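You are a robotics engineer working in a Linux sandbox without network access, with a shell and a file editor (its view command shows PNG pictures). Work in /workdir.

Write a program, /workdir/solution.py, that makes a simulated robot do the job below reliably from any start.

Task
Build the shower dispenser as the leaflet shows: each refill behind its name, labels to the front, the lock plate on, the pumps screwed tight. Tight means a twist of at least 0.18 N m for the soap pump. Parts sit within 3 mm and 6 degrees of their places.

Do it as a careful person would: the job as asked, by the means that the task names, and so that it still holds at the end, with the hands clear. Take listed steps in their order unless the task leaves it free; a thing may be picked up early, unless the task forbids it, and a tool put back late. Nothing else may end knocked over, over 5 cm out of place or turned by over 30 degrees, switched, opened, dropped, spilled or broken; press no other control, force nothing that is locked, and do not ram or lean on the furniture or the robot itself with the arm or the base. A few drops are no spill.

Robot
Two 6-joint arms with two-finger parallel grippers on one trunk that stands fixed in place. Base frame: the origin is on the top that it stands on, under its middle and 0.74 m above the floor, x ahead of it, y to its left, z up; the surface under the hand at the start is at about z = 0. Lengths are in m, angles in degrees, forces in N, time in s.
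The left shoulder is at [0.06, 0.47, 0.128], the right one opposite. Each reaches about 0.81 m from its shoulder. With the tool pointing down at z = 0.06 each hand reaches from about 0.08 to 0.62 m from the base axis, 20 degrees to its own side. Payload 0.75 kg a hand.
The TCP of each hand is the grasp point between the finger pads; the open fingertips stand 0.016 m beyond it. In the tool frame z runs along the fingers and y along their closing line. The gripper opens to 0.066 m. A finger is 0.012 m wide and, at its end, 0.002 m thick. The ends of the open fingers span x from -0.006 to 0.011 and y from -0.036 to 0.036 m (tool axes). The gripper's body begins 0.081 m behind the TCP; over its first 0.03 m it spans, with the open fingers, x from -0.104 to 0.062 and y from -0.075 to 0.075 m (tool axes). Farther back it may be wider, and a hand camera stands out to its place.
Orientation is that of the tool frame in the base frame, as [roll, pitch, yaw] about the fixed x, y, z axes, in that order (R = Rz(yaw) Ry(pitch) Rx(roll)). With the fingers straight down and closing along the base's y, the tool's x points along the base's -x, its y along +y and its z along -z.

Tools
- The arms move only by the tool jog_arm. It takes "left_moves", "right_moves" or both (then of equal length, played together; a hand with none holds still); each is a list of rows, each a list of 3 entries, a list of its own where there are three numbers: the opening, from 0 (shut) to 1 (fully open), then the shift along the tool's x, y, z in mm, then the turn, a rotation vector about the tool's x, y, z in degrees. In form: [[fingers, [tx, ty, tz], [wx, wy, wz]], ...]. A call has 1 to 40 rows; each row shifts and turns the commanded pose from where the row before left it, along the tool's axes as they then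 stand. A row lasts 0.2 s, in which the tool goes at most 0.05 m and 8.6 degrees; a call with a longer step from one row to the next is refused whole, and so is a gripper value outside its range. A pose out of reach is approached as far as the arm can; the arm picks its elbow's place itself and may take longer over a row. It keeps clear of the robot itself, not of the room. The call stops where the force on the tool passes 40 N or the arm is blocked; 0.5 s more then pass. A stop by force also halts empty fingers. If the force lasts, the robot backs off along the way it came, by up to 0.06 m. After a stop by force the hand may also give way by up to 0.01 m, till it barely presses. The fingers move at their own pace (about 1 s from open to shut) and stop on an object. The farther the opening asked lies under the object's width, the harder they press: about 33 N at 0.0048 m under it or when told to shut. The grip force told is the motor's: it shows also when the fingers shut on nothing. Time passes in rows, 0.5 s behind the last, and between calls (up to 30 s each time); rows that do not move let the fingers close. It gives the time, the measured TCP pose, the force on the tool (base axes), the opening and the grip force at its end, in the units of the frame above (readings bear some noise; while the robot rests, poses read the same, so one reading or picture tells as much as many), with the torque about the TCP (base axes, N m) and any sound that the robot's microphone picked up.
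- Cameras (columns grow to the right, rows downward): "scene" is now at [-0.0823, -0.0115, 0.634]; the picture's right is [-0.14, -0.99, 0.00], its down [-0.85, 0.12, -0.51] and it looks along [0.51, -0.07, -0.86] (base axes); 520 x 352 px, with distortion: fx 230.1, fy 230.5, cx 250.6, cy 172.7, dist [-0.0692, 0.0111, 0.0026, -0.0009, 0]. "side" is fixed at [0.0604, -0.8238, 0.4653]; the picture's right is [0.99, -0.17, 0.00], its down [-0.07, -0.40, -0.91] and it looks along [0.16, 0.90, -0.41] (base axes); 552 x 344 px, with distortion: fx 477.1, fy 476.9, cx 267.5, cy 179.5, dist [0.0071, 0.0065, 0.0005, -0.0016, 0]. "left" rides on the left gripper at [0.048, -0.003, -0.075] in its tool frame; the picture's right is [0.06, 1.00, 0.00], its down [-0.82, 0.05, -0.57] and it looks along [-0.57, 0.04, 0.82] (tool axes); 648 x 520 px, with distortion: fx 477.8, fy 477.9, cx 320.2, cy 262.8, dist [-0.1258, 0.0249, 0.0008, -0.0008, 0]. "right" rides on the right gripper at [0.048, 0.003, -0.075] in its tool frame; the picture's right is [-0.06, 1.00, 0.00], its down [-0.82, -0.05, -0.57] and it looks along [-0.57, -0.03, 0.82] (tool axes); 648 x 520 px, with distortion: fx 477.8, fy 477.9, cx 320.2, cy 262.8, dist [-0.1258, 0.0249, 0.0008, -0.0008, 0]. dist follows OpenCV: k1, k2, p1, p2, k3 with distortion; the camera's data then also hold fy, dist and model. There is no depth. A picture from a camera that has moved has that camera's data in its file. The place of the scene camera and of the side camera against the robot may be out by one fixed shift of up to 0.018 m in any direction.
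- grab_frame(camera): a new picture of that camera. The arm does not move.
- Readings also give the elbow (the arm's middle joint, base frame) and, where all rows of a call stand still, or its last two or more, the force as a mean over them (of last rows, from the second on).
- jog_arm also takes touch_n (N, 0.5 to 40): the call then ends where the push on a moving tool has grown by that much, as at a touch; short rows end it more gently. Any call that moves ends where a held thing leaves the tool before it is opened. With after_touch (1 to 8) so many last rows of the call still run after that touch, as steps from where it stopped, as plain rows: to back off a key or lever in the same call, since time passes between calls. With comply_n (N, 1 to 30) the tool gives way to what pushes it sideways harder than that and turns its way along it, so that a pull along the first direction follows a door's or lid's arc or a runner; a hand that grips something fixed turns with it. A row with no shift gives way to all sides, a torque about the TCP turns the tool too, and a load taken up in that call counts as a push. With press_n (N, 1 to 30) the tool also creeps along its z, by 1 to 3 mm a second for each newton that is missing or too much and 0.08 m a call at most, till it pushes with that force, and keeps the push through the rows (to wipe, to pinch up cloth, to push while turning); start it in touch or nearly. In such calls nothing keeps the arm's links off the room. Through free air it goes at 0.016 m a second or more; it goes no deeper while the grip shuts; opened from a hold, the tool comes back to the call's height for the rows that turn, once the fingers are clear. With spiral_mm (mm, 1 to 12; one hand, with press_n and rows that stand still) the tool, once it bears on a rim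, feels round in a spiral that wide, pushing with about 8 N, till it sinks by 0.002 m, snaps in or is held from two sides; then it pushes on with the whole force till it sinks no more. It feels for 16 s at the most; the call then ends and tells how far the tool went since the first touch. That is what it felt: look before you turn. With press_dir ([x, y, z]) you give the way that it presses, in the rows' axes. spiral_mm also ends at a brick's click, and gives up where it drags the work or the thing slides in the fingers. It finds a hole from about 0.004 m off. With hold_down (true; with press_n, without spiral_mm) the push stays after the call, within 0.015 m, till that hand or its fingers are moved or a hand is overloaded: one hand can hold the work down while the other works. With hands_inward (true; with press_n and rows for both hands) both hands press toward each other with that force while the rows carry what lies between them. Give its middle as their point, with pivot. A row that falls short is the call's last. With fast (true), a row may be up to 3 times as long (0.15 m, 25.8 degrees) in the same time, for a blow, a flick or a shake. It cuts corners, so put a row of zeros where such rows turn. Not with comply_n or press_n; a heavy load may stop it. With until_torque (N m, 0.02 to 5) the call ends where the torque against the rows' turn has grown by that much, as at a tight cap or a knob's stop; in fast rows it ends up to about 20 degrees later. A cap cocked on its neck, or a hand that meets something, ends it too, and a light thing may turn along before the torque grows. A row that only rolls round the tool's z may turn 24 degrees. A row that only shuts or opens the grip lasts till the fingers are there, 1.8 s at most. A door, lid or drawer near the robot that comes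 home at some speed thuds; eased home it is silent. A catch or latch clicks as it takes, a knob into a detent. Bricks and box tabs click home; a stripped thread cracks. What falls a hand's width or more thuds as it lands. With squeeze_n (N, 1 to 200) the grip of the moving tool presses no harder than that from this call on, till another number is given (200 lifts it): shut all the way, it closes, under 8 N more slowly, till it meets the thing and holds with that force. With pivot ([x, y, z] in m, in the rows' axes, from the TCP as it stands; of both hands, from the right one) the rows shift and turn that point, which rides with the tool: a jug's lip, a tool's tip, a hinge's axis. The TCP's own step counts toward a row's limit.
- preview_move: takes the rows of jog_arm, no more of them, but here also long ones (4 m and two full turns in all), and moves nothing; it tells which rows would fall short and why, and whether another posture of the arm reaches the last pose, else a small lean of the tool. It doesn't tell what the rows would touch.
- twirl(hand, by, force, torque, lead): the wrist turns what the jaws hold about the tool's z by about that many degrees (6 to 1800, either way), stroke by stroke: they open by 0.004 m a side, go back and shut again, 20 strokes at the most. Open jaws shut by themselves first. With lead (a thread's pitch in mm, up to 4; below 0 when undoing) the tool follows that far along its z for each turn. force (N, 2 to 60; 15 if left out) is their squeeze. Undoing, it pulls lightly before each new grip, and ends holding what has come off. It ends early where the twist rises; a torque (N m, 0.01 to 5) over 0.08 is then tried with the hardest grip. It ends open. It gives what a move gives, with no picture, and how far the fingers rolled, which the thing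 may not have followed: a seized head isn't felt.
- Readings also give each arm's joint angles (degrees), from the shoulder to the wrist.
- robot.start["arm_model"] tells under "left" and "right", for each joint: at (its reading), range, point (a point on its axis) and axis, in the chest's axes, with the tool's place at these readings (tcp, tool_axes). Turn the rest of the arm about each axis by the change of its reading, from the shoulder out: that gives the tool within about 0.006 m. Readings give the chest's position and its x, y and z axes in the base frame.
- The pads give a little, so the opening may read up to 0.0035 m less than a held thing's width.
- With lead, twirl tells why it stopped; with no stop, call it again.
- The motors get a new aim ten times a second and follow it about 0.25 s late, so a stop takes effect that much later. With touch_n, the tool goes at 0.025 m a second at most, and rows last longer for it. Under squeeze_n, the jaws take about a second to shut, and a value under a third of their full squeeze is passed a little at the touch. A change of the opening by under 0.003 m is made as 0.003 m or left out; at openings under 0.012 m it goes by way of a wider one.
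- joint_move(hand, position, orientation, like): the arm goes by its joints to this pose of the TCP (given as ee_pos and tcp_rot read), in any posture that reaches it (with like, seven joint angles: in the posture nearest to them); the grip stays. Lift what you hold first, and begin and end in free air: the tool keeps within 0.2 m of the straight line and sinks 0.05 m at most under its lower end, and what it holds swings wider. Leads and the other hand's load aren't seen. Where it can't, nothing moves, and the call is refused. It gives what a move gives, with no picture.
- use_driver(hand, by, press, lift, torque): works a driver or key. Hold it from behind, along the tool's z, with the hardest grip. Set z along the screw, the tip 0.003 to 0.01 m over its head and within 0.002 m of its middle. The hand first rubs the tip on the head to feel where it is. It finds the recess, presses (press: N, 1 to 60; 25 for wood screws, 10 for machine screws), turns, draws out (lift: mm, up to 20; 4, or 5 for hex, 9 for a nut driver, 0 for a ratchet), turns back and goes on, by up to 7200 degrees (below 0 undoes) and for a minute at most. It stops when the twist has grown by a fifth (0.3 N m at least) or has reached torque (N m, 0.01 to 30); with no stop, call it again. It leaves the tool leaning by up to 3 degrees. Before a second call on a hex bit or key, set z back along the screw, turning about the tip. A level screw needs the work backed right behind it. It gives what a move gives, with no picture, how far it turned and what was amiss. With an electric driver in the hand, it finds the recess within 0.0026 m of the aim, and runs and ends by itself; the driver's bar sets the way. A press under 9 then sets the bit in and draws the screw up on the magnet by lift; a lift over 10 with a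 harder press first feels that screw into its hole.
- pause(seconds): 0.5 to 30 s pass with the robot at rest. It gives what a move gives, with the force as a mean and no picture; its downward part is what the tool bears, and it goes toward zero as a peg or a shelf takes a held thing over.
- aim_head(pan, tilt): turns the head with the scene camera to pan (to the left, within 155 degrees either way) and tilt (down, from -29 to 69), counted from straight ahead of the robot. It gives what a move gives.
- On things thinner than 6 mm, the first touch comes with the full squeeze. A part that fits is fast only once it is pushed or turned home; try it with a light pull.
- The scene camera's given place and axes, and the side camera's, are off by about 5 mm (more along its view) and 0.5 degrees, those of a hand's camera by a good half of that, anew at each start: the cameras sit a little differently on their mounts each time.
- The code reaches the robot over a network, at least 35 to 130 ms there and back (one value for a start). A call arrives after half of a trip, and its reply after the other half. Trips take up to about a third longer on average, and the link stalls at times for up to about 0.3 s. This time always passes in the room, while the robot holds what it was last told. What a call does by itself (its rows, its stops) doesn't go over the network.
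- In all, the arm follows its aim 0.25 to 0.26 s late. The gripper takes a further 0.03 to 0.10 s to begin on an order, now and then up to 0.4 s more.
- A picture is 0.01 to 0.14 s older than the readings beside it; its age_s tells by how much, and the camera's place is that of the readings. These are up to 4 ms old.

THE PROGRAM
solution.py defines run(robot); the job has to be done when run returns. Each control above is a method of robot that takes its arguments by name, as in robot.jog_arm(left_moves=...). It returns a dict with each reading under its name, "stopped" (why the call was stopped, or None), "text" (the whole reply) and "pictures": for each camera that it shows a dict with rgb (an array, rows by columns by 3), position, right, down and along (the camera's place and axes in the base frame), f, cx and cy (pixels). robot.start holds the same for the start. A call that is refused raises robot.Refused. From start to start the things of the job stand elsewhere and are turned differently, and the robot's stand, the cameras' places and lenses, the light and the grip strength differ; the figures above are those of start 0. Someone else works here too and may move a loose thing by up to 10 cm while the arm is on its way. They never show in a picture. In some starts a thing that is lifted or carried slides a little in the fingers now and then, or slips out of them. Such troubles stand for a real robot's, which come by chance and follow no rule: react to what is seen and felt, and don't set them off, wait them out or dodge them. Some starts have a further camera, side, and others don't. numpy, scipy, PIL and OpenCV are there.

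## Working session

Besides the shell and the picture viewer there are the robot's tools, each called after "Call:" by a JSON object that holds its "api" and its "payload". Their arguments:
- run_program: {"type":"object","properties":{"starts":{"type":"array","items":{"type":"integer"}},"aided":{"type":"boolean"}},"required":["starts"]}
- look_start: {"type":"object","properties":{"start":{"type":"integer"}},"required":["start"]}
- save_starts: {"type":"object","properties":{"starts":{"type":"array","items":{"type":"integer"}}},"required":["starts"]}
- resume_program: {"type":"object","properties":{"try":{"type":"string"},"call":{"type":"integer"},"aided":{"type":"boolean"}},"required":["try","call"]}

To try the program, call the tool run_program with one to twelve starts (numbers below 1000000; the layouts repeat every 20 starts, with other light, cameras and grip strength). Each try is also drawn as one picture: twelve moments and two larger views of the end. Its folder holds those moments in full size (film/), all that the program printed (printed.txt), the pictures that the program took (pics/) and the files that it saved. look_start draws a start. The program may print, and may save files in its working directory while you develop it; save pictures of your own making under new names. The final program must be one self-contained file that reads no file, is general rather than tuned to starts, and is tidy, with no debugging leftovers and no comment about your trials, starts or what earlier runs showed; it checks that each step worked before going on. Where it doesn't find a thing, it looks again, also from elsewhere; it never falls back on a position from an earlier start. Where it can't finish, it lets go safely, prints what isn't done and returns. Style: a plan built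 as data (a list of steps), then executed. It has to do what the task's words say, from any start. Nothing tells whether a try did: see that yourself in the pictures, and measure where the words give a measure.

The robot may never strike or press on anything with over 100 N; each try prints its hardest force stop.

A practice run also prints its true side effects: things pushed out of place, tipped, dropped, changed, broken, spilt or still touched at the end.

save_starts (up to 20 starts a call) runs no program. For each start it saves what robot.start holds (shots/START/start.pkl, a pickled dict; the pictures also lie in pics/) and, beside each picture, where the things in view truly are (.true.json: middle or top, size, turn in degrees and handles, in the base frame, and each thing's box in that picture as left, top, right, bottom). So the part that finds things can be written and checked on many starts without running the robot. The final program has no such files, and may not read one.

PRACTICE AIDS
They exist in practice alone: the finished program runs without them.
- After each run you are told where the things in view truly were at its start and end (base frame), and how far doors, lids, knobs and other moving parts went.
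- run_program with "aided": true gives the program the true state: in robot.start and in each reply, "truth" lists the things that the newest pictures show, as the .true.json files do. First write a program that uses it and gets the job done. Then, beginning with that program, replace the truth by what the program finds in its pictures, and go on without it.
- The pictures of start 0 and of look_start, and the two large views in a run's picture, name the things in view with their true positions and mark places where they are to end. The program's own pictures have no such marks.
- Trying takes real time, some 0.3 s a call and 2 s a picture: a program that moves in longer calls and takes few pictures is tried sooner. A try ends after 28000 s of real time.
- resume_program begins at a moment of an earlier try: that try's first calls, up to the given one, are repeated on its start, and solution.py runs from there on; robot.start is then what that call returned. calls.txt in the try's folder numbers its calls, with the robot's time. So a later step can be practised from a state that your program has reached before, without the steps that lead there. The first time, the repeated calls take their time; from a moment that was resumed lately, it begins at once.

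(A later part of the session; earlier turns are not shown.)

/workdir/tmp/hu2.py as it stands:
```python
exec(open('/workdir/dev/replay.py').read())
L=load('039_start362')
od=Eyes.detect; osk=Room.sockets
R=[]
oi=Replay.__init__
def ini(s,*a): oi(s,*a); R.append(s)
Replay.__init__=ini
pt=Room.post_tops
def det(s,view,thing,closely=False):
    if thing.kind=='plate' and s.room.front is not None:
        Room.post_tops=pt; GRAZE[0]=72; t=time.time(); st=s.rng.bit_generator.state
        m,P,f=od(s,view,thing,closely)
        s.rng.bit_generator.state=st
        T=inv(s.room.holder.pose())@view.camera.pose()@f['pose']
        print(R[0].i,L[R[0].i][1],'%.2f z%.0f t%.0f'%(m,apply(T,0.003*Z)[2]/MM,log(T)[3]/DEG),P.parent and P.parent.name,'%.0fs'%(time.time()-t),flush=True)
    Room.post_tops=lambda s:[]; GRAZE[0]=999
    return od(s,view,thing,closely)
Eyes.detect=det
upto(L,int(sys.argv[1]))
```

Call:
{"api": "run_program", "payload": {"starts": [364,365,366,367,368,369,370,371], "aided": true}}

```text
start 364: the program ran to its end; ended at 501 s after 265 calls; force stops 0; side effects: none; picture: runs/040_start364/film.png
truly, at the start (base frame, m): dispenser holder middle [0.379, -0.005, 0.07], turned -104.0 degrees; shampoo refill middle [0.449, 0.248, 0.06], turned -105.0 degrees; conditioner refill middle [0.432, 0.339, 0.06], turned -106.0 degrees; body wash refill middle [0.242, 0.259, 0.06], turned 20.0 degrees; lock plate middle [0.194, 0.021, 0.019], turned -97.0 degrees; soap pump middle [0.246, -0.251, 0.07], turned -14.0 degrees; soap pump middle [0.309, -0.266, 0.07], turned -14.0 degrees; soap pump middle [0.373, -0.282, 0.07], turned -14.0 degrees; pump stand middle [0.311, -0.258, 0.037], turned -104.0 degrees; plate rest middle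 [0.194, 0.021, 0.008], turned -97.0 degrees; leaflet middle [0.613, 0.157, 0.133], turned -86.0 degrees
truly, at the end (base frame, m): dispenser holder middle [0.379, -0.005, 0.07], turned -104.0 degrees; shampoo refill middle [0.399, 0.071, 0.074], turned -104.0 degrees; conditioner refill middle [0.379, -0.006, 0.074], turned -104.0 degrees; body wash refill middle [0.36, -0.084, 0.074], turned -104.0 degrees; lock plate middle [0.378, -0.006, 0.117], turned -104.0 degrees; soap pump middle [0.246, -0.251, 0.07], turned -14.0 degrees; soap pump middle [0.309, -0.266, 0.07], turned -14.0 degrees; soap pump middle [0.373, -0.282, 0.07], turned -14.0 degrees; pump stand middle [0.311, -0.258, 0.037], turned -104.0 degrees; leaflet middle [0.613, 0.157, 0.133], turned -86.0 degrees
The dispenser is built. END calls 266 cpu 183

start 365: the program ran to its end; ended at 355 s after 204 calls; force stops 0; side effects: none; picture: runs/040_start365/film.png
truly, at the start (base frame, m): dispenser holder middle [0.24, 0.003, 0.07], turned 72.0 degrees; shampoo refill middle [0.216, 0.25, 0.06], turned 0.0 degrees; conditioner refill middle [0.215, 0.331, 0.06], turned -75.0 degrees; body wash refill middle [0.014, 0.17, 0.06], turned -100.0 degrees; lock plate middle [0.101, 0.018, 0.019], turned -93.0 degrees; soap pump middle [0.08, -0.233, 0.07], turned 6.0 degrees; soap pump middle [0.143, -0.226, 0.07], turned 6.0 degrees; soap pump middle [0.209, -0.219, 0.07], turned 6.0 degrees; leaflet middle [0.467, 0.048, 0.133], turned -93.0 degrees; pump stand middle [0.143, -0.218, 0.037], turned -84.0 degrees; plate rest middle [0.101, 0.018, 0.008], turned -93.0 degrees
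truly, at the end (base frame, m): dispenser holder middle [0.24, 0.003, 0.07], turned 72.0 degrees; shampoo refill middle [0.214, -0.073, 0.074], turned 72.0 degrees; conditioner refill middle [0.241, 0.003, 0.074], turned 72.0 degrees; body wash refill middle [0.266, 0.079, 0.074], turned 72.0 degrees; lock plate middle [0.241, 0.003, 0.117], turned -108.0 degrees; soap pump middle [0.08, -0.233, 0.07], turned 6.0 degrees; soap pump middle [0.143, -0.226, 0.07], turned 6.0 degrees; soap pump middle [0.209, -0.219, 0.07], turned 6.0 degrees; pump stand middle [0.143, -0.218, 0.037], turned -84.0 degrees; leaflet middle [0.467, 0.048, 0.133], turned -93.0 degrees
The dispenser is built. END calls 205 cpu 87

start 366: the program ran to its end; ended at 404 s after 260 calls; force stops 0; side effects: none; picture: runs/040_start366/film.png
truly, at the start (base frame, m): dispenser holder middle [0.351, -0.079, 0.07], turned -96.0 degrees; shampoo refill middle [0.407, 0.166, 0.06], turned 2.0 degrees; conditioner refill middle [0.371, 0.271, 0.06], turned -75.0 degrees; body wash refill middle [0.27, 0.185, 0.06], turned -120.0 degrees; lock plate middle [0.234, -0.015, 0.019], turned -83.0 degrees; soap pump middle [0.281, -0.345, 0.07], turned 5.0 degrees; soap pump middle [0.345, -0.339, 0.07], turned 5.0 degrees; soap pump middle [0.411, -0.333, 0.07], turned 5.0 degrees; pump stand middle [0.345, -0.331, 0.037], turned -85.0 degrees; plate rest middle [0.234, -0.015, 0.008], turned -83.0 degrees; leaflet middle [0.622, -0.108, 0.133], turned -94.0 degrees
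truly, at the end (base frame, m): dispenser holder middle [0.351, -0.079, 0.07], turned -96.0 degrees; shampoo refill middle [0.359, 0.0, 0.074], turned -96.0 degrees; conditioner refill middle [0.351, -0.079, 0.074], turned -96.0 degrees; body wash refill middle [0.343, -0.158, 0.074], turned -96.0 degrees; lock plate middle [0.35, -0.079, 0.117], turned -96.0 degrees; soap pump middle [0.281, -0.345, 0.07], turned 5.0 degrees; soap pump middle [0.345, -0.339, 0.07], turned 5.0 degrees; soap pump middle [0.411, -0.333, 0.07], turned 5.0 degrees; pump stand middle [0.345, -0.331, 0.037], turned -85.0 degrees; leaflet middle [0.622, -0.108, 0.133], turned -94.0 degrees
The dispenser is built. END calls 261 cpu 90

start 367: the program ran to its end; ended at 301 s after 187 calls; force stops 0; side effects: none; picture: runs/040_start367/film.png
truly, at the start (base frame, m): dispenser holder middle [0.363, 0.008, 0.07], turned 103.0 degrees; shampoo refill middle [0.468, 0.232, 0.06], turned 163.0 degrees; conditioner refill middle [0.355, 0.343, 0.06], turned -75.0 degrees; body wash refill middle [0.236, 0.243, 0.06], turned -117.0 degrees; lock plate middle [0.23, -0.005, 0.019], turned -85.0 degrees; soap pump middle [0.299, -0.301, 0.07], turned 0.0 degrees; soap pump middle [0.364, -0.301, 0.07], turned 0.0 degrees; soap pump middle [0.43, -0.302, 0.07], turned 0.0 degrees; pump stand middle [0.364, -0.293, 0.037], turned -90.0 degrees; plate rest middle [0.23, -0.005, 0.008], turned -85.0 degrees; leaflet middle [0.625, -0.045, 0.133], turned -87.0 degrees
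truly, at the end (base frame, m): dispenser holder middle [0.363, 0.008, 0.07], turned 103.0 degrees; shampoo refill middle [0.382, -0.071, 0.074], turned 103.0 degrees; conditioner refill middle [0.363, 0.008, 0.074], turned 103.0 degrees; body wash refill middle [0.345, 0.086, 0.074], turned 103.0 degrees; lock plate middle [0.363, 0.008, 0.117], turned -77.0 degrees; soap pump middle [0.299, -0.301, 0.07], turned 0.0 degrees; soap pump middle [0.364, -0.301, 0.07], turned 0.0 degrees; soap pump middle [0.43, -0.302, 0.07], turned 0.0 degrees; pump stand middle [0.364, -0.293, 0.037], turned -90.0 degrees
The dispenser is built. END calls 188 cpu 85

start 368: the program ran to its end; ended at 345 s after 211 calls; force stops 0; side effects: none; picture: runs/040_start368/film.png
truly, at the start (base frame, m): dispenser holder middle [0.374, 0.03, 0.07], turned -95.0 degrees; shampoo refill middle [0.382, 0.249, 0.06], turned -89.0 degrees; conditioner refill middle [0.386, 0.406, 0.06], turned -32.0 degrees; body wash refill middle [0.296, 0.297, 0.06], turned 154.0 degrees; lock plate middle [0.215, 0.103, 0.019], turned -76.0 degrees; soap pump middle [0.323, -0.236, 0.07], turned -3.0 degrees; soap pump middle [0.387, -0.239, 0.07], turned -3.0 degrees; soap pump middle [0.453, -0.243, 0.07], turned -3.0 degrees; pump stand middle [0.388, -0.231, 0.037], turned -93.0 degrees; plate rest middle [0.215, 0.103, 0.008], turned -76.0 degrees; leaflet middle [0.599, 0.159, 0.133], turned -80.0 degrees
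truly, at the end (base frame, m): dispenser holder middle [0.374, 0.03, 0.07], turned -95.0 degrees; shampoo refill middle [0.38, 0.109, 0.074], turned -95.0 degrees; conditioner refill middle [0.373, 0.03, 0.074], turned -95.0 degrees; body wash refill middle [0.366, -0.05, 0.074], turned -95.0 degrees; lock plate middle [0.374, 0.03, 0.117], turned 85.0 degrees; soap pump middle [0.323, -0.236, 0.07], turned -3.0 degrees; soap pump middle [0.387, -0.239, 0.07], turned -3.0 degrees; soap pump middle [0.453, -0.243, 0.07], turned -3.0 degrees; pump stand middle [0.388, -0.231, 0.037], turned -93.0 degrees; leaflet middle [0.599, 0.159, 0.133], turned -80.0 degrees; plate rest middle [0.214, 0.102, 0.008], turned -76.0 degrees
The dispenser is built. END calls 212 cpu 82

start 369: the program ran to its end; ended at 1393 s after 541 calls; force stops 0; side effects: none; picture: runs/040_start369/film.png
truly, at the start (base frame, m): dispenser holder middle [0.32, 0.032, 0.07], turned 83.0 degrees; shampoo refill middle [0.406, 0.222, 0.06], turned 94.0 degrees; conditioner refill middle [0.354, 0.33, 0.06], turned -119.0 degrees; body wash refill middle [0.296, 0.237, 0.06], turned -70.0 degrees; lock plate middle [0.14, 0.061, 0.019], turned -79.0 degrees; soap pump middle [0.158, -0.247, 0.07], turned 2.0 degrees; soap pump middle [0.222, -0.245, 0.07], turned 2.0 degrees; soap pump middle [0.288, -0.243, 0.07], turned 2.0 degrees; pump stand middle [0.222, -0.237, 0.037], turned -88.0 degrees; plate rest middle [0.14, 0.061, 0.008], turned -79.0 degrees; leaflet middle [0.59, 0.115, 0.133], turned -85.0 degrees
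truly, at the end (base frame, m): dispenser holder middle [0.393, -0.015, 0.07], turned 82.0 degrees; shampoo refill middle [0.381, -0.095, 0.074], turned 82.0 degrees; conditioner refill middle [0.393, -0.015, 0.074], turned 81.0 degrees; body wash refill middle [0.405, 0.063, 0.074], turned 82.0 degrees; lock plate middle [0.393, -0.016, 0.117], turned 82.0 degrees; soap pump middle [0.158, -0.247, 0.07], turned 2.0 degrees; soap pump middle [0.222, -0.245, 0.07], turned 2.0 degrees; soap pump middle [0.288, -0.243, 0.07], turned 2.0 degrees; pump stand middle [0.222, -0.237, 0.037], turned -88.0 degrees; leaflet middle [0.6, 0.113, 0.133], turned -87.0 degrees
The dispenser is built. END calls 542 cpu 658

start 370: the program ran to its end; ended at 346 s after 211 calls; force stops 0; side effects: none; picture: runs/040_start370/film.png
truly, at the start (base frame, m): dispenser holder middle [0.327, -0.021, 0.07], turned -109.0 degrees; shampoo refill middle [0.368, 0.225, 0.06], turned -108.0 degrees; conditioner refill middle [0.233, 0.294, 0.06], turned 41.0 degrees; body wash refill middle [0.287, 0.192, 0.06], turned -88.0 degrees; lock plate middle [0.158, -0.001, 0.019], turned -84.0 degrees; soap pump middle [0.267, -0.307, 0.07], turned 27.0 degrees; soap pump middle [0.324, -0.278, 0.07], turned 27.0 degrees; soap pump middle [0.383, -0.247, 0.07], turned 27.0 degrees; pump stand middle [0.321, -0.27, 0.037], turned -63.0 degrees; plate rest middle [0.158, -0.001, 0.008], turned -84.0 degrees; leaflet middle [0.591, -0.025, 0.133], turned -83.0 degrees
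truly, at the end (base frame, m): dispenser holder middle [0.327, -0.021, 0.07], turned -109.0 degrees; shampoo refill middle [0.354, 0.054, 0.074], turned -109.0 degrees; conditioner refill middle [0.328, -0.022, 0.074], turned -109.0 degrees; body wash refill middle [0.301, -0.098, 0.074], turned -109.0 degrees; lock plate middle [0.328, -0.021, 0.117], turned 71.0 degrees; soap pump middle [0.267, -0.307, 0.07], turned 27.0 degrees; soap pump middle [0.324, -0.278, 0.07], turned 27.0 degrees; soap pump middle [0.383, -0.247, 0.07], turned 27.0 degrees; pump stand middle [0.321, -0.27, 0.037], turned -63.0 degrees
The dispenser is built. END calls 212 cpu 95

start 371: the program ran to its end; ended at 346 s after 213 calls; force stops 0; side effects: none; picture: runs/040_start371/film.png
truly, at the start (base frame, m): dispenser holder middle [0.358, -0.05, 0.07], turned -90.0 degrees; shampoo refill middle [0.396, 0.265, 0.06], turned 11.0 degrees; conditioner refill middle [0.439, 0.371, 0.06], turned 145.0 degrees; body wash refill middle [0.232, 0.204, 0.06], turned -62.0 degrees; lock plate middle [0.211, -0.011, 0.019], turned -71.0 degrees; soap pump middle [0.282, -0.34, 0.07], turned 16.0 degrees; soap pump middle [0.344, -0.322, 0.07], turned 16.0 degrees; soap pump middle [0.407, -0.304, 0.07], turned 16.0 degrees; pump stand middle [0.342, -0.314, 0.037], turned -74.0 degrees; plate rest middle [0.211, -0.011, 0.008], turned -71.0 degrees; leaflet middle [0.61, 0.01, 0.133], turned -79.0 degrees
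truly, at the end (base frame, m): dispenser holder middle [0.358, -0.05, 0.07], turned -90.0 degrees; shampoo refill middle [0.358, 0.029, 0.074], turned -90.0 degrees; conditioner refill middle [0.358, -0.05, 0.074], turned -89.0 degrees; body wash refill middle [0.358, -0.13, 0.074], turned -90.0 degrees; lock plate middle [0.358, -0.05, 0.117], turned 90.0 degrees; soap pump middle [0.282, -0.34, 0.07], turned 16.0 degrees; soap pump middle [0.344, -0.322, 0.07], turned 16.0 degrees; soap pump middle [0.407, -0.304, 0.07], turned 16.0 degrees; pump stand middle [0.342, -0.314, 0.037], turned -74.0 degrees
The dispenser is built. END calls 214 cpu 83
```

```bash
cd /workdir; pkill -f hu2.py; for s in 364 365 366 367 368 370 371; do echo == $s; sed -n '/STEP put the lock plate on/,/STEP clear/p' runs/040_start$s/spy.txt | grep -v "  see \|vague\|lower from\|picked\|  set \[\|peek" | sed 's/array//; s/  */ /g' | cut -c1-90 | tr '\n' ';' | fold -w 230; echo; done
```

```text
== 364
#210 t=385 cpu=126 STEP put the lock plate on;#210 pick lock plate left tilt 20; # 219 jog_arm STOP stopped in row 4 (left hand): the held thing left the tool; the comman;put the lock plate on: the lock plate slipped out of the fi
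ngers; # 220 jog_arm STOP stopped in row 1 (left hand): the held thing left the tool; the comman;#224 detect lock plate 0.81 (None, ([137.12, 31.29, 15.9 ]), '', 4);#226 detect lock plate+ 0.64 (None, ([140.28, 30.88, 12.86]), '',
 7);#226 pick lock plate right tilt 10;#240 set_down lock plate on holder [380.47 1.58 113.53];#244 SLID lock plate [-0.03 -0. 3.86] 0;#250 JAM push;#258 lowered [ 0.32 -1.19 -0.43 -0.65 -1.2 -0.26] [1.3, -1.8, 1.6];#262 t=494 cpu
=183 STEP clear the hands;
== 365
#156 t=290 cpu=81 STEP put the lock plate on;#156 pick lock plate left tilt 30;#173 set_down lock plate on holder [240.17 2.1 113.65];#185 JAM push;#197 lowered [ 0.26 -2.54 0.28 -1.04 0.8 0.3 ] [5.3, -1.5, 8.5];#201 t=347 cpu=87 
STEP clear the hands;
== 366
#214 t=338 cpu=83 STEP put the lock plate on;#214 pick lock plate right tilt 0;#231 set_down lock plate on holder [345.48 -77.86 113.58];#244 JAM push;#253 lowered [ 0.45 1.08 -1.14 -0.09 -0.46 0.4 ] [-0.8, 2.1, 11.9];#254 SLID lo
ck plate [-0.1 -0.26 -0.99] 6;#257 t=397 cpu=90 STEP clear the hands;
== 367
#146 t=248 cpu=78 STEP put the lock plate on;#146 pick lock plate left tilt 10;#160 set_down lock plate on holder [357.83 9.94 112.82];#172 JAM push;#180 lowered [-1.22 2.7 -2.97 -0. 0.97 -0.61] [1.7, -6.2, 11.1];#184 t=293 cpu=85
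 STEP clear the hands;
== 368
#167 t=284 cpu=76 STEP put the lock plate on;#167 pick lock plate left tilt 0;#180 set_down lock plate on holder [370.51 37.52 113.47];#195 JAM push;#204 lowered [ 0.08 -1.44 -1.58 -0.17 0.13 -0.2 ] [-4.5, 3.0, 7.4];#205 SLID lock
 plate [ 0.4 -0.79 -2.25] 8;#208 t=337 cpu=82 STEP clear the hands;
== 370
#153 t=260 cpu=79 STEP put the lock plate on;#153 pick lock plate left tilt 10;#164 set_down lock plate on holder [322.22 -28.09 113.33];#180 JAM push;#188 lowered [-0.8 0.4 1.92 0.12 -0.29 0.27] [0.0, 3.6, 3.8];#189 SLID lock pla
te [ 0.17 0.04 -1.07] 5;#198 JAM drop;put the lock plate on: dropped on purpose;#208 detect lock plate 0.74 ('holder', ([321.24, -25.77, 118.22]), '', 1);#210 detect lock plate+ 0.90 ('holder', ([323.14, -26.01, 117.37]), '', 0);#
210 t=334 cpu=95 STEP clear the hands;
== 371
#172 t=280 cpu=76 STEP put the lock plate on;#172 pick lock plate right tilt 0;#186 set_down lock plate on holder [357.5 -46.63 113.31];#197 JAM push;#206 lowered [ 0.67 1.51 -2.65 1.11 0.76 -0.4 ] [-1.9, -5.9, 2.0];#207 SLID lock
 plate [-0.46 0.1 -0.65] 6;#210 t=338 cpu=83 STEP clear the hands;
```

```bash
cd /workdir; grep -v "  see \|vague\|lower from\|picked\|  set \[\|peek\| signs" runs/040_start369/spy.txt | sed 's/array//; s/  */ /g' | cut -c1-120 | sed -n '12,130p'
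```

```text
#7 t=11 cpu=40 STEP see the left fingers
#8 t=11 cpu=40 STEP look over the pumps
#12 t=51 cpu=47 STEP look over the holder
#18 t=60 cpu=49 STEP look over the holder
#27 t=76 cpu=51 STEP read the names
read the names: the holder is not where it was
#38 detect holder 0.89 (None, ([407. , -10.93, 73.11]), '', 0)
#40 t=108 cpu=58 STEP find the shampoo label
find the shampoo label: the shampoo is not where it was
#50 detect lock plate 0.84 (None, ([154.13, 63.81, 18.21]), '', 1)
#51 detect shampoo 0.79 (None, ([423.44, 225.29, 58.36]), '', 1)
#53 detect shampoo+ 0.92 (None, ([365.05, 198.95, 60.18]), '', 1)
find the shampoo label: the body wash is not where it was
#60 detect shampoo 0.81 (None, ([423.53, 225.03, 58.61]), '', 0)
#61 detect shampoo 0.81 (None, ([423.57, 225.05, 58.65]), '', 1)
#61 detect body wash 0.79 (None, ([310.31, 241.17, 60.91]), '', 3)
#63 detect shampoo+ 0.93 (None, ([365.94, 202.39, 58.89]), '', 0)
#65 detect body wash+ 0.85 (None, ([256.68, 223.72, 58.78]), '', 0)
find the shampoo label: the conditioner is not where it was
#70 detect shampoo 0.82 (None, ([422.95, 224.81, 58.36]), '', 1)
#70 detect body wash 0.77 (None, ([310.04, 241.04, 60.53]), '', 3)
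#71 detect shampoo 0.81 (None, ([423.26, 224.98, 58.28]), '', 1)
#71 detect body wash 0.78 (None, ([310. , 241.14, 60.28]), '', 3)
#71 detect conditioner 0.83 (None, ([373. , 335.1 , 55.08]), '', 0)
#73 detect shampoo+ 0.87 (None, ([366.39, 201.98, 60.1 ]), '', 0)
#75 detect body wash+ 0.85 (None, ([257.57, 223.92, 58.53]), '', 0)
#77 detect conditioner+ 0.88 (None, ([320.91, 313.28, 59.68]), '', 0)
#79 t=231 cpu=117 STEP find the body wash label
#85 t=245 cpu=119 STEP find the conditioner label
#87 t=248 cpu=120 STEP put the shampoo behind its name
#87 pick shampoo left tilt 40
#93 detect shampoo 0.82 (None, ([432.95, 228.19, 47.14]), '', 0)
#93 detect body wash 0.78 (None, ([309.79, 240.44, 61.37]), '', 2)
#93 detect conditioner 0.60 (None, ([408.73, 319.77, 18.75]), '', 90)
#93 detect lock plate 0.84 (None, ([153.75, 62.7 , 18.48]), '', 1)
put the shampoo behind its name: the shampoo has been moved, the body wash has been moved, the conditioner has been move
#99 detect shampoo 0.83 (None, ([422.68, 223.87, 58.73]), '', 1)
#99 detect body wash 0.79 (None, ([309.78, 240.29, 60.41]), '', 3)
#99 detect conditioner 0.82 (None, ([372.74, 334.26, 55.01]), '', 1)
#99 detect lock plate 0.84 (None, ([153.52, 62.65, 18.82]), '', 1)
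#102 detect shampoo+ 0.95 (None, ([368.93, 201.41, 58.62]), '', 0)
#104 detect body wash+ 0.66 (None, ([259.28, 221.2 , 57.43]), '', 0)
#106 detect conditioner+ 0.94 (None, ([322.1 , 312.13, 60.05]), '', 0)
#108 detect lock plate+ 0.96 (None, ([93.16, 54.09, 20.42]), '', 1)
#114 pick shampoo left tilt 40
#119 detect shampoo 0.82 (None, ([431.9 , 227.61, 48.18]), '', 1)
#119 detect body wash 0.78 (None, ([309.79, 240.49, 60.7 ]), '', 2)
#119 detect conditioner 0.57 (None, ([403.38, 313.89, 24.79]), '', 89)
#119 detect lock plate 0.84 (None, ([153.6 , 62.54, 18.35]), '', 1)
put the shampoo behind its name: the shampoo has been moved, the body wash has been moved, the conditioner has been move
#125 detect shampoo 0.80 (None, ([428.79, 226.41, 52. ]), '', 0)
#125 detect body wash 0.78 (None, ([309.87, 240.21, 60.06]), '', 3)
#125 detect conditioner 0.82 (None, ([372.87, 334.11, 54.8 ]), '', 1)
#125 detect lock plate 0.84 (None, ([153.58, 62.51, 18.75]), '', 1)
#128 detect shampoo+ 0.83 (None, ([367.72, 199.69, 58.74]), '', 0)
#130 detect body wash+ 0.79 (None, ([263.53, 224.2 , 58.27]), '', 0)
#132 detect conditioner+ 0.92 (None, ([324.57, 315.57, 59.2 ]), '', 0)
#134 detect lock plate+ 0.94 (None, ([98.69, 55.04, 18.35]), '', 1)
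#140 pick shampoo left tilt 40
#145 detect shampoo 0.87 (None, ([429.92, 225.65, 51.83]), '', 0)
#145 detect body wash 0.78 (None, ([310.68, 240.05, 60.75]), '', 2)
#145 detect conditioner 0.56 (None, ([409.94, 319.76, 26.59]), '', 91)
#145 detect lock plate 0.84 (None, ([154.12, 63.17, 18.26]), '', 1)
put the shampoo behind its name: the shampoo has been moved, the body wash has been moved, the conditioner has been move
#151 detect shampoo 0.84 (None, ([430.31, 226.03, 51.62]), '', 0)
#151 detect body wash 0.80 (None, ([310.82, 240.09, 60.35]), '', 2)
#151 detect conditioner 0.82 (None, ([374.27, 333.65, 55.21]), '', 1)
#151 detect lock plate 0.83 (None, ([153.97, 63.05, 18.83]), '', 1)
#154 detect shampoo+ 0.90 (None, ([372.51, 207.79, 59.47]), '', 0)
#156 detect body wash+ 0.79 (None, ([262.61, 225.88, 58.57]), '', 0)
#158 detect conditioner+ 0.95 (None, ([323.74, 317.28, 59.55]), '', 0)
#160 detect lock plate+ 0.97 (None, ([100.78, 55.13, 19.88]), '', 2)
#166 pick shampoo left tilt 40
#171 detect shampoo 0.85 (None, ([430.71, 225.63, 51.51]), '', 0)
#171 detect body wash 0.79 (None, ([310.75, 239.92, 60.92]), '', 2)
#171 detect conditioner 0.56 (None, ([410.7 , 319.21, 16. ]), '', 91)
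#171 detect lock plate 0.84 (None, ([154.18, 62.95, 18.5 ]), '', 1)
put the shampoo behind its name: the shampoo has been moved, the body wash has been moved, the conditioner has been move
#177 detect shampoo 0.83 (None, ([430.6 , 225.76, 51.68]), '', 0)
#177 detect body wash 0.78 (None, ([310.97, 239.92, 60.27]), '', 2)
#177 detect conditioner 0.83 (None, ([374.4 , 333.35, 55.32]), '', 1)
#177 detect lock plate 0.84 (None, ([154.23, 62.89, 18.6 ]), '', 1)
#180 detect shampoo+ 0.84 (None, ([372.84, 207.48, 59.64]), '', 0)
#182 detect body wash+ 0.83 (None, ([262.74, 226.29, 58.83]), '', 0)
#184 detect conditioner+ 0.94 (None, ([324. , 317.19, 59.79]), '', 0)
#186 detect lock plate+ 0.96 (None, ([99.71, 56.96, 19.41]), '', 1)
#190 pick shampoo left tilt 40
#195 detect shampoo 0.86 (None, ([430.8 , 224.97, 51.61]), '', 0)
#195 detect body wash 0.76 (None, ([309.96, 238.76, 62.44]), '', 2)
#195 detect conditioner 0.55 (None, ([410.78, 319.5 , 26.77]), '', 91)
#195 detect lock plate 0.84 (None, ([154.13, 62.4 , 19.06]), '', 1)
put the shampoo behind its name: the shampoo has been moved, the body wash has been moved, the conditioner has been move
#201 detect shampoo 0.84 (None, ([430.5 , 224.88, 52.08]), '', 1)
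#201 detect body wash 0.79 (None, ([310.92, 239.2 , 60.8 ]), '', 2)
#201 detect conditioner 0.82 (None, ([374.84, 332.9 , 55.11]), '', 1)
#201 detect lock plate 0.84 (None, ([154.18, 62.39, 18.99]), '', 1)
#204 detect shampoo+ 0.92 (None, ([372.54, 207.6 , 59.4 ]), '', 0)
#206 detect body wash+ 0.75 (None, ([262.85, 226.92, 58.57]), '', 0)
#208 detect conditioner+ 0.88 (None, ([323.95, 317.74, 59.45]), '', 0)
#210 detect lock plate+ 0.97 (None, ([99.86, 57.47, 19.62]), '', 1)
#216 pick shampoo left tilt 40
#223 detect shampoo 0.84 (None, ([431.9 , 224.34, 51.9 ]), '', 0)
#223 detect body wash 0.73 (None, ([314.05, 239.57, 58.04]), '', 1)
#223 detect conditioner 0.67 (None, ([415.12, 322.02, 14.44]), '', 93)
#223 detect lock plate 0.84 (None, ([154.82, 62.11, 19.39]), '', 1)
put the shampoo behind its name: the shampoo has been moved, the body wash has been moved, the conditioner has been move
#229 detect shampoo 0.79 (None, ([425.83, 221.86, 58.3 ]), '', 1)
#229 detect body wash 0.79 (None, ([311.9 , 239.02, 60.64]), '', 2)
#229 detect conditioner 0.83 (None, ([375.54, 332.16, 55.51]), '', 1)
#229 detect lock plate 0.84 (None, ([154.83, 62.17, 19.05]), '', 1)
#232 detect shampoo+ 0.92 (None, ([372.61, 208.04, 59.43]), '', 0)
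#234 detect body wash+ 0.89 (None, ([263.47, 226.09, 55.63]), '', 1)
#236 detect conditioner+ 0.93 (None, ([323.54, 317.79, 58.94]), '', 0)
#238 detect lock plate+ 0.90 (None, ([99.59, 55.73, 19.92]), '', 1)
#242 pick shampoo left tilt 40
#247 detect shampoo 0.84 (None, ([430.45, 223.58, 53.34]), '', 0)
#247 detect body wash 0.78 (None, ([310.97, 238.24, 63.04]), '', 2)
#247 detect conditioner 0.53 (None, ([411.37, 318.22, 26.83]), '', 91)
#247 detect lock plate 0.84 (None, ([154.82, 62.03, 19.29]), '', 1)
```

```bash
cd /workdir; ls; ls runs | tail -20; wc -l src/*; cat dev/build.py
```

```text
dev
pics
runs
shots
solution.py
src
start0
tmp
038_start341
038_start344
038_start345
038_start346
038_start347
038_start348
038_start349
038_start350
039_start360
039_start361
039_start362
039_start363
040_start364
040_start365
040_start366
040_start367
040_start368
040_start369
040_start370
040_start371
   168 src/a_base.py
   295 src/b_shapes.py
   272 src/c_vision.py
   213 src/d_world.py
   190 src/e_room.py
   268 src/f_plan.py
   173 src/g_arm.py
   309 src/h_eyes.py
   338 src/i_hands.py
   203 src/j_job.py
  2429 total
import sys,glob
def source(extra=()):
    return ''.join(open(f).read() for f in sorted(glob.glob('/workdir/src/[a-z]_*.py'))).rstrip()+'\n'+''.join('\n\n'+open(f).read() for f in extra)
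if __name__=='__main__':
    open('/workdir/dev/lib.py','w').write(source())
    if len(sys.argv)>1: open('/workdir/solution.py','w').write(source([f'/workdir/dev/{n}.py' for n in sys.argv[1:] if n!='final']))
```

```bash
cd /workdir; cat src/e_room.py
```

```text
# ---------------------------------------------------------------- the things of the job and their places

ON_TABLE = spread(3, 3, 0.2, 0.1, 0.1, 2)
ON_REST = spread(3, 3, 2, 2, 2, 2)
ASKEW = spread(5, 5, 8, 8, 8, 8)
LYING = turned(X * np.pi / 2)
COLLAR = 0.087
REST_HEIGHT = 0.016
LOOSE_PUMP = 0.038
FIRST_TURN = 30
INKED = 0.12


def spun(T, turn, step):
    """A pose turned about the vertical, step by step, through that many degrees."""
    return [turned(Z * angle * DEG) @ T for angle in range(0, turn, step)]


def tumbled(thing, rng):
    """Attitudes, at random, in which a fallen thing may lean on others."""
    count, most = {"bottle": (900, 120), "plate": (1800, 55), "pump": (1500, 130)}[thing.kind]
    return [turned(Z * yaw) @ turned(X * tilt) @ turned(Z * roll) @ pose(-thing.shape.centre())
            for yaw, tilt, roll in DEG * rng.uniform(0, (360, most, 360), (count, 3))]


LAID = {"bottle": [pose(0.0239 * Z) @ LYING @ T for T in spun(pose(-0.05 * Z), 360, 90)],
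        "plate": [np.eye(4)],
        "pump": [pose(0.0154 * Z) @ LYING @ turned(Z * roll * DEG) @ pose(-COLLAR * Z) for roll in (-67, 67)]}
# The ways in which a thing lies on the table: its attitudes, the grid step to try them at, and their doubt.
RESTS = {
    "leaflet": [(spun(turned(Z * -135 * DEG) @ turned(X * -30 * DEG), 90, 4), 0.012, spread(3, 3, 2, 1, 1, 2))],
    "holder": [(spun(np.eye(4), 180, 5), 0.01, ON_TABLE)],
    "stand": [(spun(np.eye(4), 180, 9), 0.01, ON_TABLE)],
    "bottle": [(spun(np.eye(4), 90, 18), 0.008, ON_TABLE),
               (spun(LAID["bottle"][0], 360, 12), 0.008, spread(3, 3, 2, 2, 2, 3))],
    "plate": [(spun(pose(height * Z), 180, 5), 0.008, ON_REST) for height in (REST_HEIGHT, 0)],
    "pump": [(spun(T, 360, 12), 0.006, spread(3, 3, 3, 6, 6, 6)) for T in LAID["pump"]],
}
SOUGHT = {"lock plate": plate_shape(CREAM), "pump": pump_shape(DARK),
          **{name: bottle_shape(refill["tint"]) for name, refill in REFILLS.items()}}


class Ground:
    """The heights of the table and of the things on it."""
    CELL, CORNER = 0.003, np.array([-0.3, -0.75])

    def __init__(self, things):
        self.heights = np.zeros((500, 400), np.float32)
        solids = [corners for thing in things for corners in apply(thing.pose(), thing.shape.corners())]
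        for corners in sorted(solids, key=lambda corners: corners[:, 2].max()):
            cv2.fillConvexPoly(self.heights, cv2.convexHull(self.cells(corners)), corners[:, 2].max())
        self.heights = cv2.erode(self.heights, np.ones((3, 3)))

    def cells(self, points):
        return np.clip((points[..., :2] - self.CORNER) / self.CELL, 0, (399, 499)).astype(np.int32)

    def lift(self, points):
        """How far each row of points has to rise to rest on the ground."""
        cells = self.cells(points)
        return (self.heights[cells[..., 1], cells[..., 0]] - points[..., 2]).max(-1)


class Room(World):
    """All things, and the places that they can take."""

    def __init__(self):
        super().__init__()
        for kind, table in (("fixture", FIXTURES), ("wall", WALLS)):
            for name, (position, shape) in table.items():
                Thing(self, name, kind, shape).put(Place(None, pose(position), EXACT))
        self.leaflet = Thing(self, "leaflet", "leaflet", leaflet_shape())
        self.holder = Thing(self, "holder", "holder", holder_shape())
        self.stand = Thing(self, "pump stand", "stand", stand_shape())
        self.bottles = [Thing(self, name, "bottle", bottle_shape()) for name in REFILLS]
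        self.plate = Thing(self, "lock plate", "plate", plate_shape())
        self.pumps = [Thing(self, "pump", "pump", pump_shape()) for _ in REFILLS]
        self.plate_rest = Thing(self, "plate rest", "fixture", PLATE_REST)
        self.parts = [self.leaflet, self.holder, self.stand, *self.bottles, self.plate, *self.pumps]
        self.front = None
        self.pocket_of = {}
        self.ink = {bottle: {} for bottle in self.bottles}

    def note_found(self, thing):
        """A bottle that is found anew may show any face."""
        if thing.kind == "bottle":
            self.ink[thing] = {}
        self.note_rest()

    def note_rest(self):
        """A plate that lies level a little above the table lies on its rest."""
        T = self.plate.pose()
        if self.plate.place and self.plate.place.parent is None and T[2, 2] > 0.998 and 0.008 < T[2, 3] < 0.025:
            self.plate_rest.put(Place(None, pose((*T[:2, 3], REST_HEIGHT)) @ turned(Z * heading(T)), EXACT))

    def redraw_holder(self):
        """Fits the holder's shape to what is known of its front and to what stands in it."""
        filled = [PITCH * round(bottle.local[0, 3] / MM / PITCH) for bottle in self.bottles
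                  if bottle.parent is self.holder]
        self.holder.shape = holder_shape([] if self.front is None else [-np.cos(self.front)], filled)

    def label_turn(self, bottle):
        """The turn from a bottle's -y face to the one with its label; None while that isn't known."""
        ink = {face: np.median(readings) for face, readings in self.ink[bottle].items()}
        inked = [face for face in ink if ink[face] > INKED]
        unread = [face for face in range(4) if face not in ink]
        if inked or len(unread) == 1:
            return np.pi / 2 * (max(inked, key=ink.get) if inked else unread[0])
        return None

    def pocket(self, x, turn):
        return Place(self.holder, pose(MM * np.array([x, 0, POCKET_FLOOR])) @ turned(Z * turn),
                     spread(1, 1, 2, 1, 1, 1.5), 0.026)

    def own_pocket(self, bottle):
        return self.pocket(self.pocket_of[bottle.name], self.front - self.label_turn(bottle))

    def plate_seat(self, turn):
        return Place(self.holder, pose(POST_SHOULDER * MM * Z) @ turned(Z * turn), spread(1, 1, 3, 1, 1, 1), 0.024)

    def post_tops(self):
        """The places of a plate that hangs on top of the posts, tipped about its length."""
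        poses = [pose(POST_TOP * MM * Z) @ turned(X * tilt * DEG) @ pose(-self.plate.shape.centre())
                 for tilt in range(-50, 51, 10)]
        return [Place(self.holder, T, spread(1, 2, 4, 6, 2, 1), 0.024) for T in poses]

    def neck(self, bottle, turn, cost=0):
        """The place of a loose pump on a bottle, its spout turned that far from the front."""
        turn += self.front - heading(bottle.local)
        local = pose(LOOSE_PUMP * Z) @ turned(Z * turn)
        return Place(bottle, local, spread(1, 1, 3, 1.5, 1.5, 5), 0.081, cost, FIRST_TURN)

    def stand_holes(self, pump):
        """The free holes of the stand, each with several ways for the spout to point."""
        taken = [other.local[1, 3] for other in self.pumps if other is not pump and other.parent is self.stand]
        return [Place(self.stand, pose((0, y * MM, 0.012)) @ turned(Z * turn * DEG), spread(2, 2, 1, 2, 2, 12), 0.062)
                for y in STAND_HOLES if all(abs(y * MM - other) > 0.03 for other in taken)
                for turn in range(0, 360, 30)]

    def pump_on(self, bottle):
        return next((pump for pump in self.pumps if pump.parent is bottle), None)

    def pinned(self, thing):
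        """Whether a part that was put on later keeps a thing in the holder."""
        over = {"bottle": self.plate.parent is self.holder, "plate": any(map(self.pump_on, self.bottles))}
        return thing.parent is self.holder and over[thing.kind]

    def sockets(self, thing):
        """The places on other things in which a thing may be found."""
        places = []
        if thing.kind == "pump" and self.stand.place:
            places += self.stand_holes(thing)
        if self.front is not None and self.holder.place:
            if thing.kind == "pump":
                places += [self.neck(bottle, turn * DEG) for bottle in self.bottles for turn in range(0, 360, 20)
                           if bottle.parent is self.holder and self.pump_on(bottle) in (None, thing)]
            if thing.kind == "bottle":
                places += [self.pocket(x, 0) for x in POCKETS]
            if thing.kind == "plate":
                places += [self.plate_seat(0), *self.post_tops()]
        return places

    def gap(self, thing, T):
        """How far a thing's edges, at the pose T, are from all else."""
        points = apply(T, thing.shape.table[::3, :3])
        return min(other.shape.distance(apply(inv(other.pose()), points)).min()
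                   for other in self.things() if not other.rides_on(thing))

    def spots(self, thing, attitude=np.eye(4)):
        """Free places on the table for a thing in this attitude, the near and roomy ones first."""
        places = []
        for x, y in itertools.product(np.arange(0.08, 0.45, 0.04), np.arange(-0.32, 0.37, 0.04)):
            for T in pose((x, y, 0)) @ spun(attitude, 360, 45):
                gap = self.gap(thing, T)
                if gap > 0.02:
                    cost = 2 * apart(T, thing.pose())[0] + 1.5 * max(1 - gap / 0.08, 0)
                    places.append(Place(None, T, spread(3, 3, 1, 1, 1, 3), 0, cost))
        return sorted(places, key=lambda place: place.cost)

    def stops(self, thing):
        """Places at which a thing can be set down upright to be taken anew."""
        if thing.kind == "pump":
            return self.stand_holes(thing)
        rest = thing is self.plate and self.plate_rest.place
        return [Place(None, rest.local @ turned(Z * turn), ON_REST) for turn in (0, np.pi) if rest] + self.spots(thing)

    def beds(self, thing):
        """Places at which a thing can be laid down, on the side that is lowest now."""
        return self.spots(thing, max(LAID[thing.kind], key=lambda T: dot(T[2, :3], thing.pose()[2, :3])))
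```

```bash
cd /workdir; cat src/d_world.py
```

```text
# ---------------------------------------------------------------- what is known of the room

PLAY = spread(0.4, 0.4, 0.4, 0.1, 0.1, 0.06)
EXACT = np.full(6, 1e-6)
PAD = np.array([0.002, 0, 0.008])
HOVER = 0.014


class Frame:
    """An uncertain pose relative to a parent frame (the table if there is none)."""

    def __init__(self, world, parent, local, sigma):
        self.world, self.prior = world, (local, sigma)
        self.index = world.enrol(self)
        self.seat(parent, local, sigma)

    def seat(self, parent, local, sigma):
        """Gives the frame a new place, unrelated to what was known of it."""
        self.parent, self.local = parent, local
        self.world.covariance[self.index, :] = self.world.covariance[:, self.index] = 0
        self.loosen(sigma)

    def reset(self):
        self.seat(self.parent, *self.prior)

    def loosen(self, sigma):
        self.world.covariance[self.index, self.index] += np.diag(sigma ** 2)

    def pose(self):
        return self.parent.pose() @ self.local if self.parent else self.local

    def own_motion(self):
        return adjoint(self.pose())

    def jacobian(self):
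        """How the frame moves with each unknown of the world."""
        J = self.parent.jacobian() if self.parent else np.zeros((6, len(self.world.covariance)))
        J[:, self.index] = self.own_motion()
        return J

    def correct(self, change):
        self.local = self.local @ exp(change)

    def root(self):
        return self.parent.root() if self.parent else self

    def rides_on(self, frame):
        return self is frame or (self.parent is not None and self.parent.rides_on(frame))


class Joints(Frame):
    """The end of an arm; its unknowns are the offsets of the joints' readings."""

    def __init__(self, world, side):
        self.side, self.offsets, self.angles = side, np.zeros(6), np.zeros(6)
        foot = Frame(world, None, pose(SHOULDER[side]), spread(5, 5, 3, 0.4, 0.4, 0.1))
        super().__init__(world, foot, np.eye(4), DEG * np.array([0.7, 0.6, 0.6, 2.5, 2.5, 2.5]))

    def reset(self):
        super().reset()
        self.offsets = np.zeros(6)

    def footing(self):
        return self.parent.pose() @ pose(-SHOULDER[self.side])

    def pose_at(self, angles):
        return self.footing() @ forward(self.side, angles + self.offsets)

    def pose(self):
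        return self.pose_at(self.angles)

    def angles_for(self, T):
        """The readings at which the tool truly has the pose T."""
        return inverse(self.side, inv(self.footing()) @ T) - self.offsets

    def own_motion(self):
        _, axes, points = chain(self.side, self.angles + self.offsets)
        return adjoint(self.footing()) @ np.c_[np.cross(points, axes), axes].T

    def correct(self, change):
        self.offsets = self.offsets + change


@dataclass(eq=False)
class Place:
    """Where a thing rests: on what, how, how deep it sits in it, and how surely it takes that pose."""
    parent: Frame | None
    local: np.ndarray
    sigma: np.ndarray
    depth: float = 0
    cost: float = 0
    turn: float = 0  # the degrees by which the thing is turned clockwise once it is in

    def pose(self):
        return self.parent.pose() @ self.local if self.parent else self.local

    def hover(self):
        return raised(self.pose(), self.depth + HOVER)


class Thing(Frame):
    """A thing in the room."""

    def __init__(self, world, name, kind, shape):
        self.name, self.kind, self.shape = name, kind, shape
        self.place, self.strayed = None, False
        super().__init__(world, None, np.eye(4), EXACT)

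    def put(self, place):
        self.place = place
        self.seat(place.parent, place.local, place.sigma)

    def lose(self):
        self.local, self.place, self.parent = self.pose(), None, None
        self.strayed = self.kind in CARRIED_BALLS

    def reset(self):
        if self.kind not in ("fixture", "wall") and not self.parent:
            self.place = None

    def held(self):
        return self.parent is not None and not isinstance(self.parent, Thing)

    def play(self, sigma):
        """The covariance of doubts along the table's axes; in a hand, along the tool's and about the pads."""
        return doubt_from(inv(self.local) @ pose(PAD), sigma) if self.held() else level_doubt(self.pose(), sigma)

    def loosen(self, sigma):
        self.world.covariance[self.index, self.index] += self.play(sigma)

    def slides(self):
        """Motions by which a held thing may have slid between the pads."""
        down = -unit(self.parent.pose()[2, :3] * (1, 0, 1))
        return [log(inv(self.local) @ pose(slide * MM * down) @ about(PAD, Y * turn * DEG) @ self.local)
                for slide in range(-9, 19, 3) for turn in range(-8, 9, 4)]

    def middle(self):
        return apply(self.pose(), self.shape.centre())


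def doubt_from(T, sigma):
    """The covariance of doubts along the axes of T, in the frame that T is given in."""
    return adjoint(T) * sigma ** 2 @ adjoint(T).T


def level_doubt(T, sigma):
    """The covariance, in the frame T, of doubts along the table's axes."""
    return doubt_from(pose(R=T[:3, :3].T), sigma)


class World:
    """A Kalman filter over the errors of arms and cameras and the poses of the things."""

    def __init__(self):
        self.frames, self.covariance = [], np.zeros((0, 0))

    def enrol(self, frame):
        self.frames.append(frame)
        self.covariance = np.pad(self.covariance, (0, 6))
        return slice(len(self.covariance) - 6, len(self.covariance))

    def state(self):
        return self.covariance.copy(), [vars(frame).copy() for frame in self.frames]

    def restore(self, state):
        self.covariance = state[0].copy()
        for frame, values in zip(self.frames, state[1]):
            vars(frame).update(values)

    def things(self):
        return [frame for frame in self.frames if isinstance(frame, Thing) and frame.place]

    @staticmethod
    def relation(frame, camera):
        """The frame's pose as the camera sees it, and how that changes with the unknowns."""
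        T = frame.pose()
        return inv(camera.pose()) @ T, adjoint(inv(T)) @ (frame.jacobian() - camera.jacobian())

    def doubt(self, frame, camera):
        J = self.relation(frame, camera)[1]
        return J @ self.covariance @ J.T + FLATNESS

    def vagueness(self, place, thing):
        """How unsure it is where a place is, as seen from a thing: the largest level deviation."""
        A = adjoint(inv(place.local))[:2]
        return np.sqrt(np.linalg.eigvalsh(A @ self.doubt(place.parent, thing) @ A.T)[-1])

    def screens(self, view, thing, T=None):
        """The other things, each with the way from the camera's frame to its own, were the thing at T."""
        eye = view.camera.pose()
        moved = eye if T is None else thing.pose() @ inv(T) @ eye
        return [(other.shape, inv(other.pose()) @ (moved if other.rides_on(thing) else eye))
                for other in self.things() if other is not thing and other.kind != "wall"]

    def fit(self, view, thing, extra=np.zeros(6), guesses=()):
        return view.fit(thing.shape, self.relation(thing, view.camera)[0],
                        self.doubt(thing, view.camera) + thing.play(extra), self.screens(view, thing), guesses)

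    def learn(self, frame, camera, fit):
        """Takes a fit of the frame's shape into the filter."""
        H, done = fit["information"], np.zeros(len(self.covariance))
        for _ in range(3):
            T, J = self.relation(frame, camera)
            cross = self.covariance @ J.T
            gain = cross @ np.linalg.inv(np.eye(6) + H @ (J @ cross + FLATNESS))
            change = gain @ (fit["slope"] + H @ (log(inv(T) @ fit["pose"]) + J @ done)) - done
            for other in self.frames:
                other.correct(change[other.index])
            done += change
        self.covariance -= gain @ H @ cross.T
        self.covariance = (self.covariance + self.covariance.T) / 2
```

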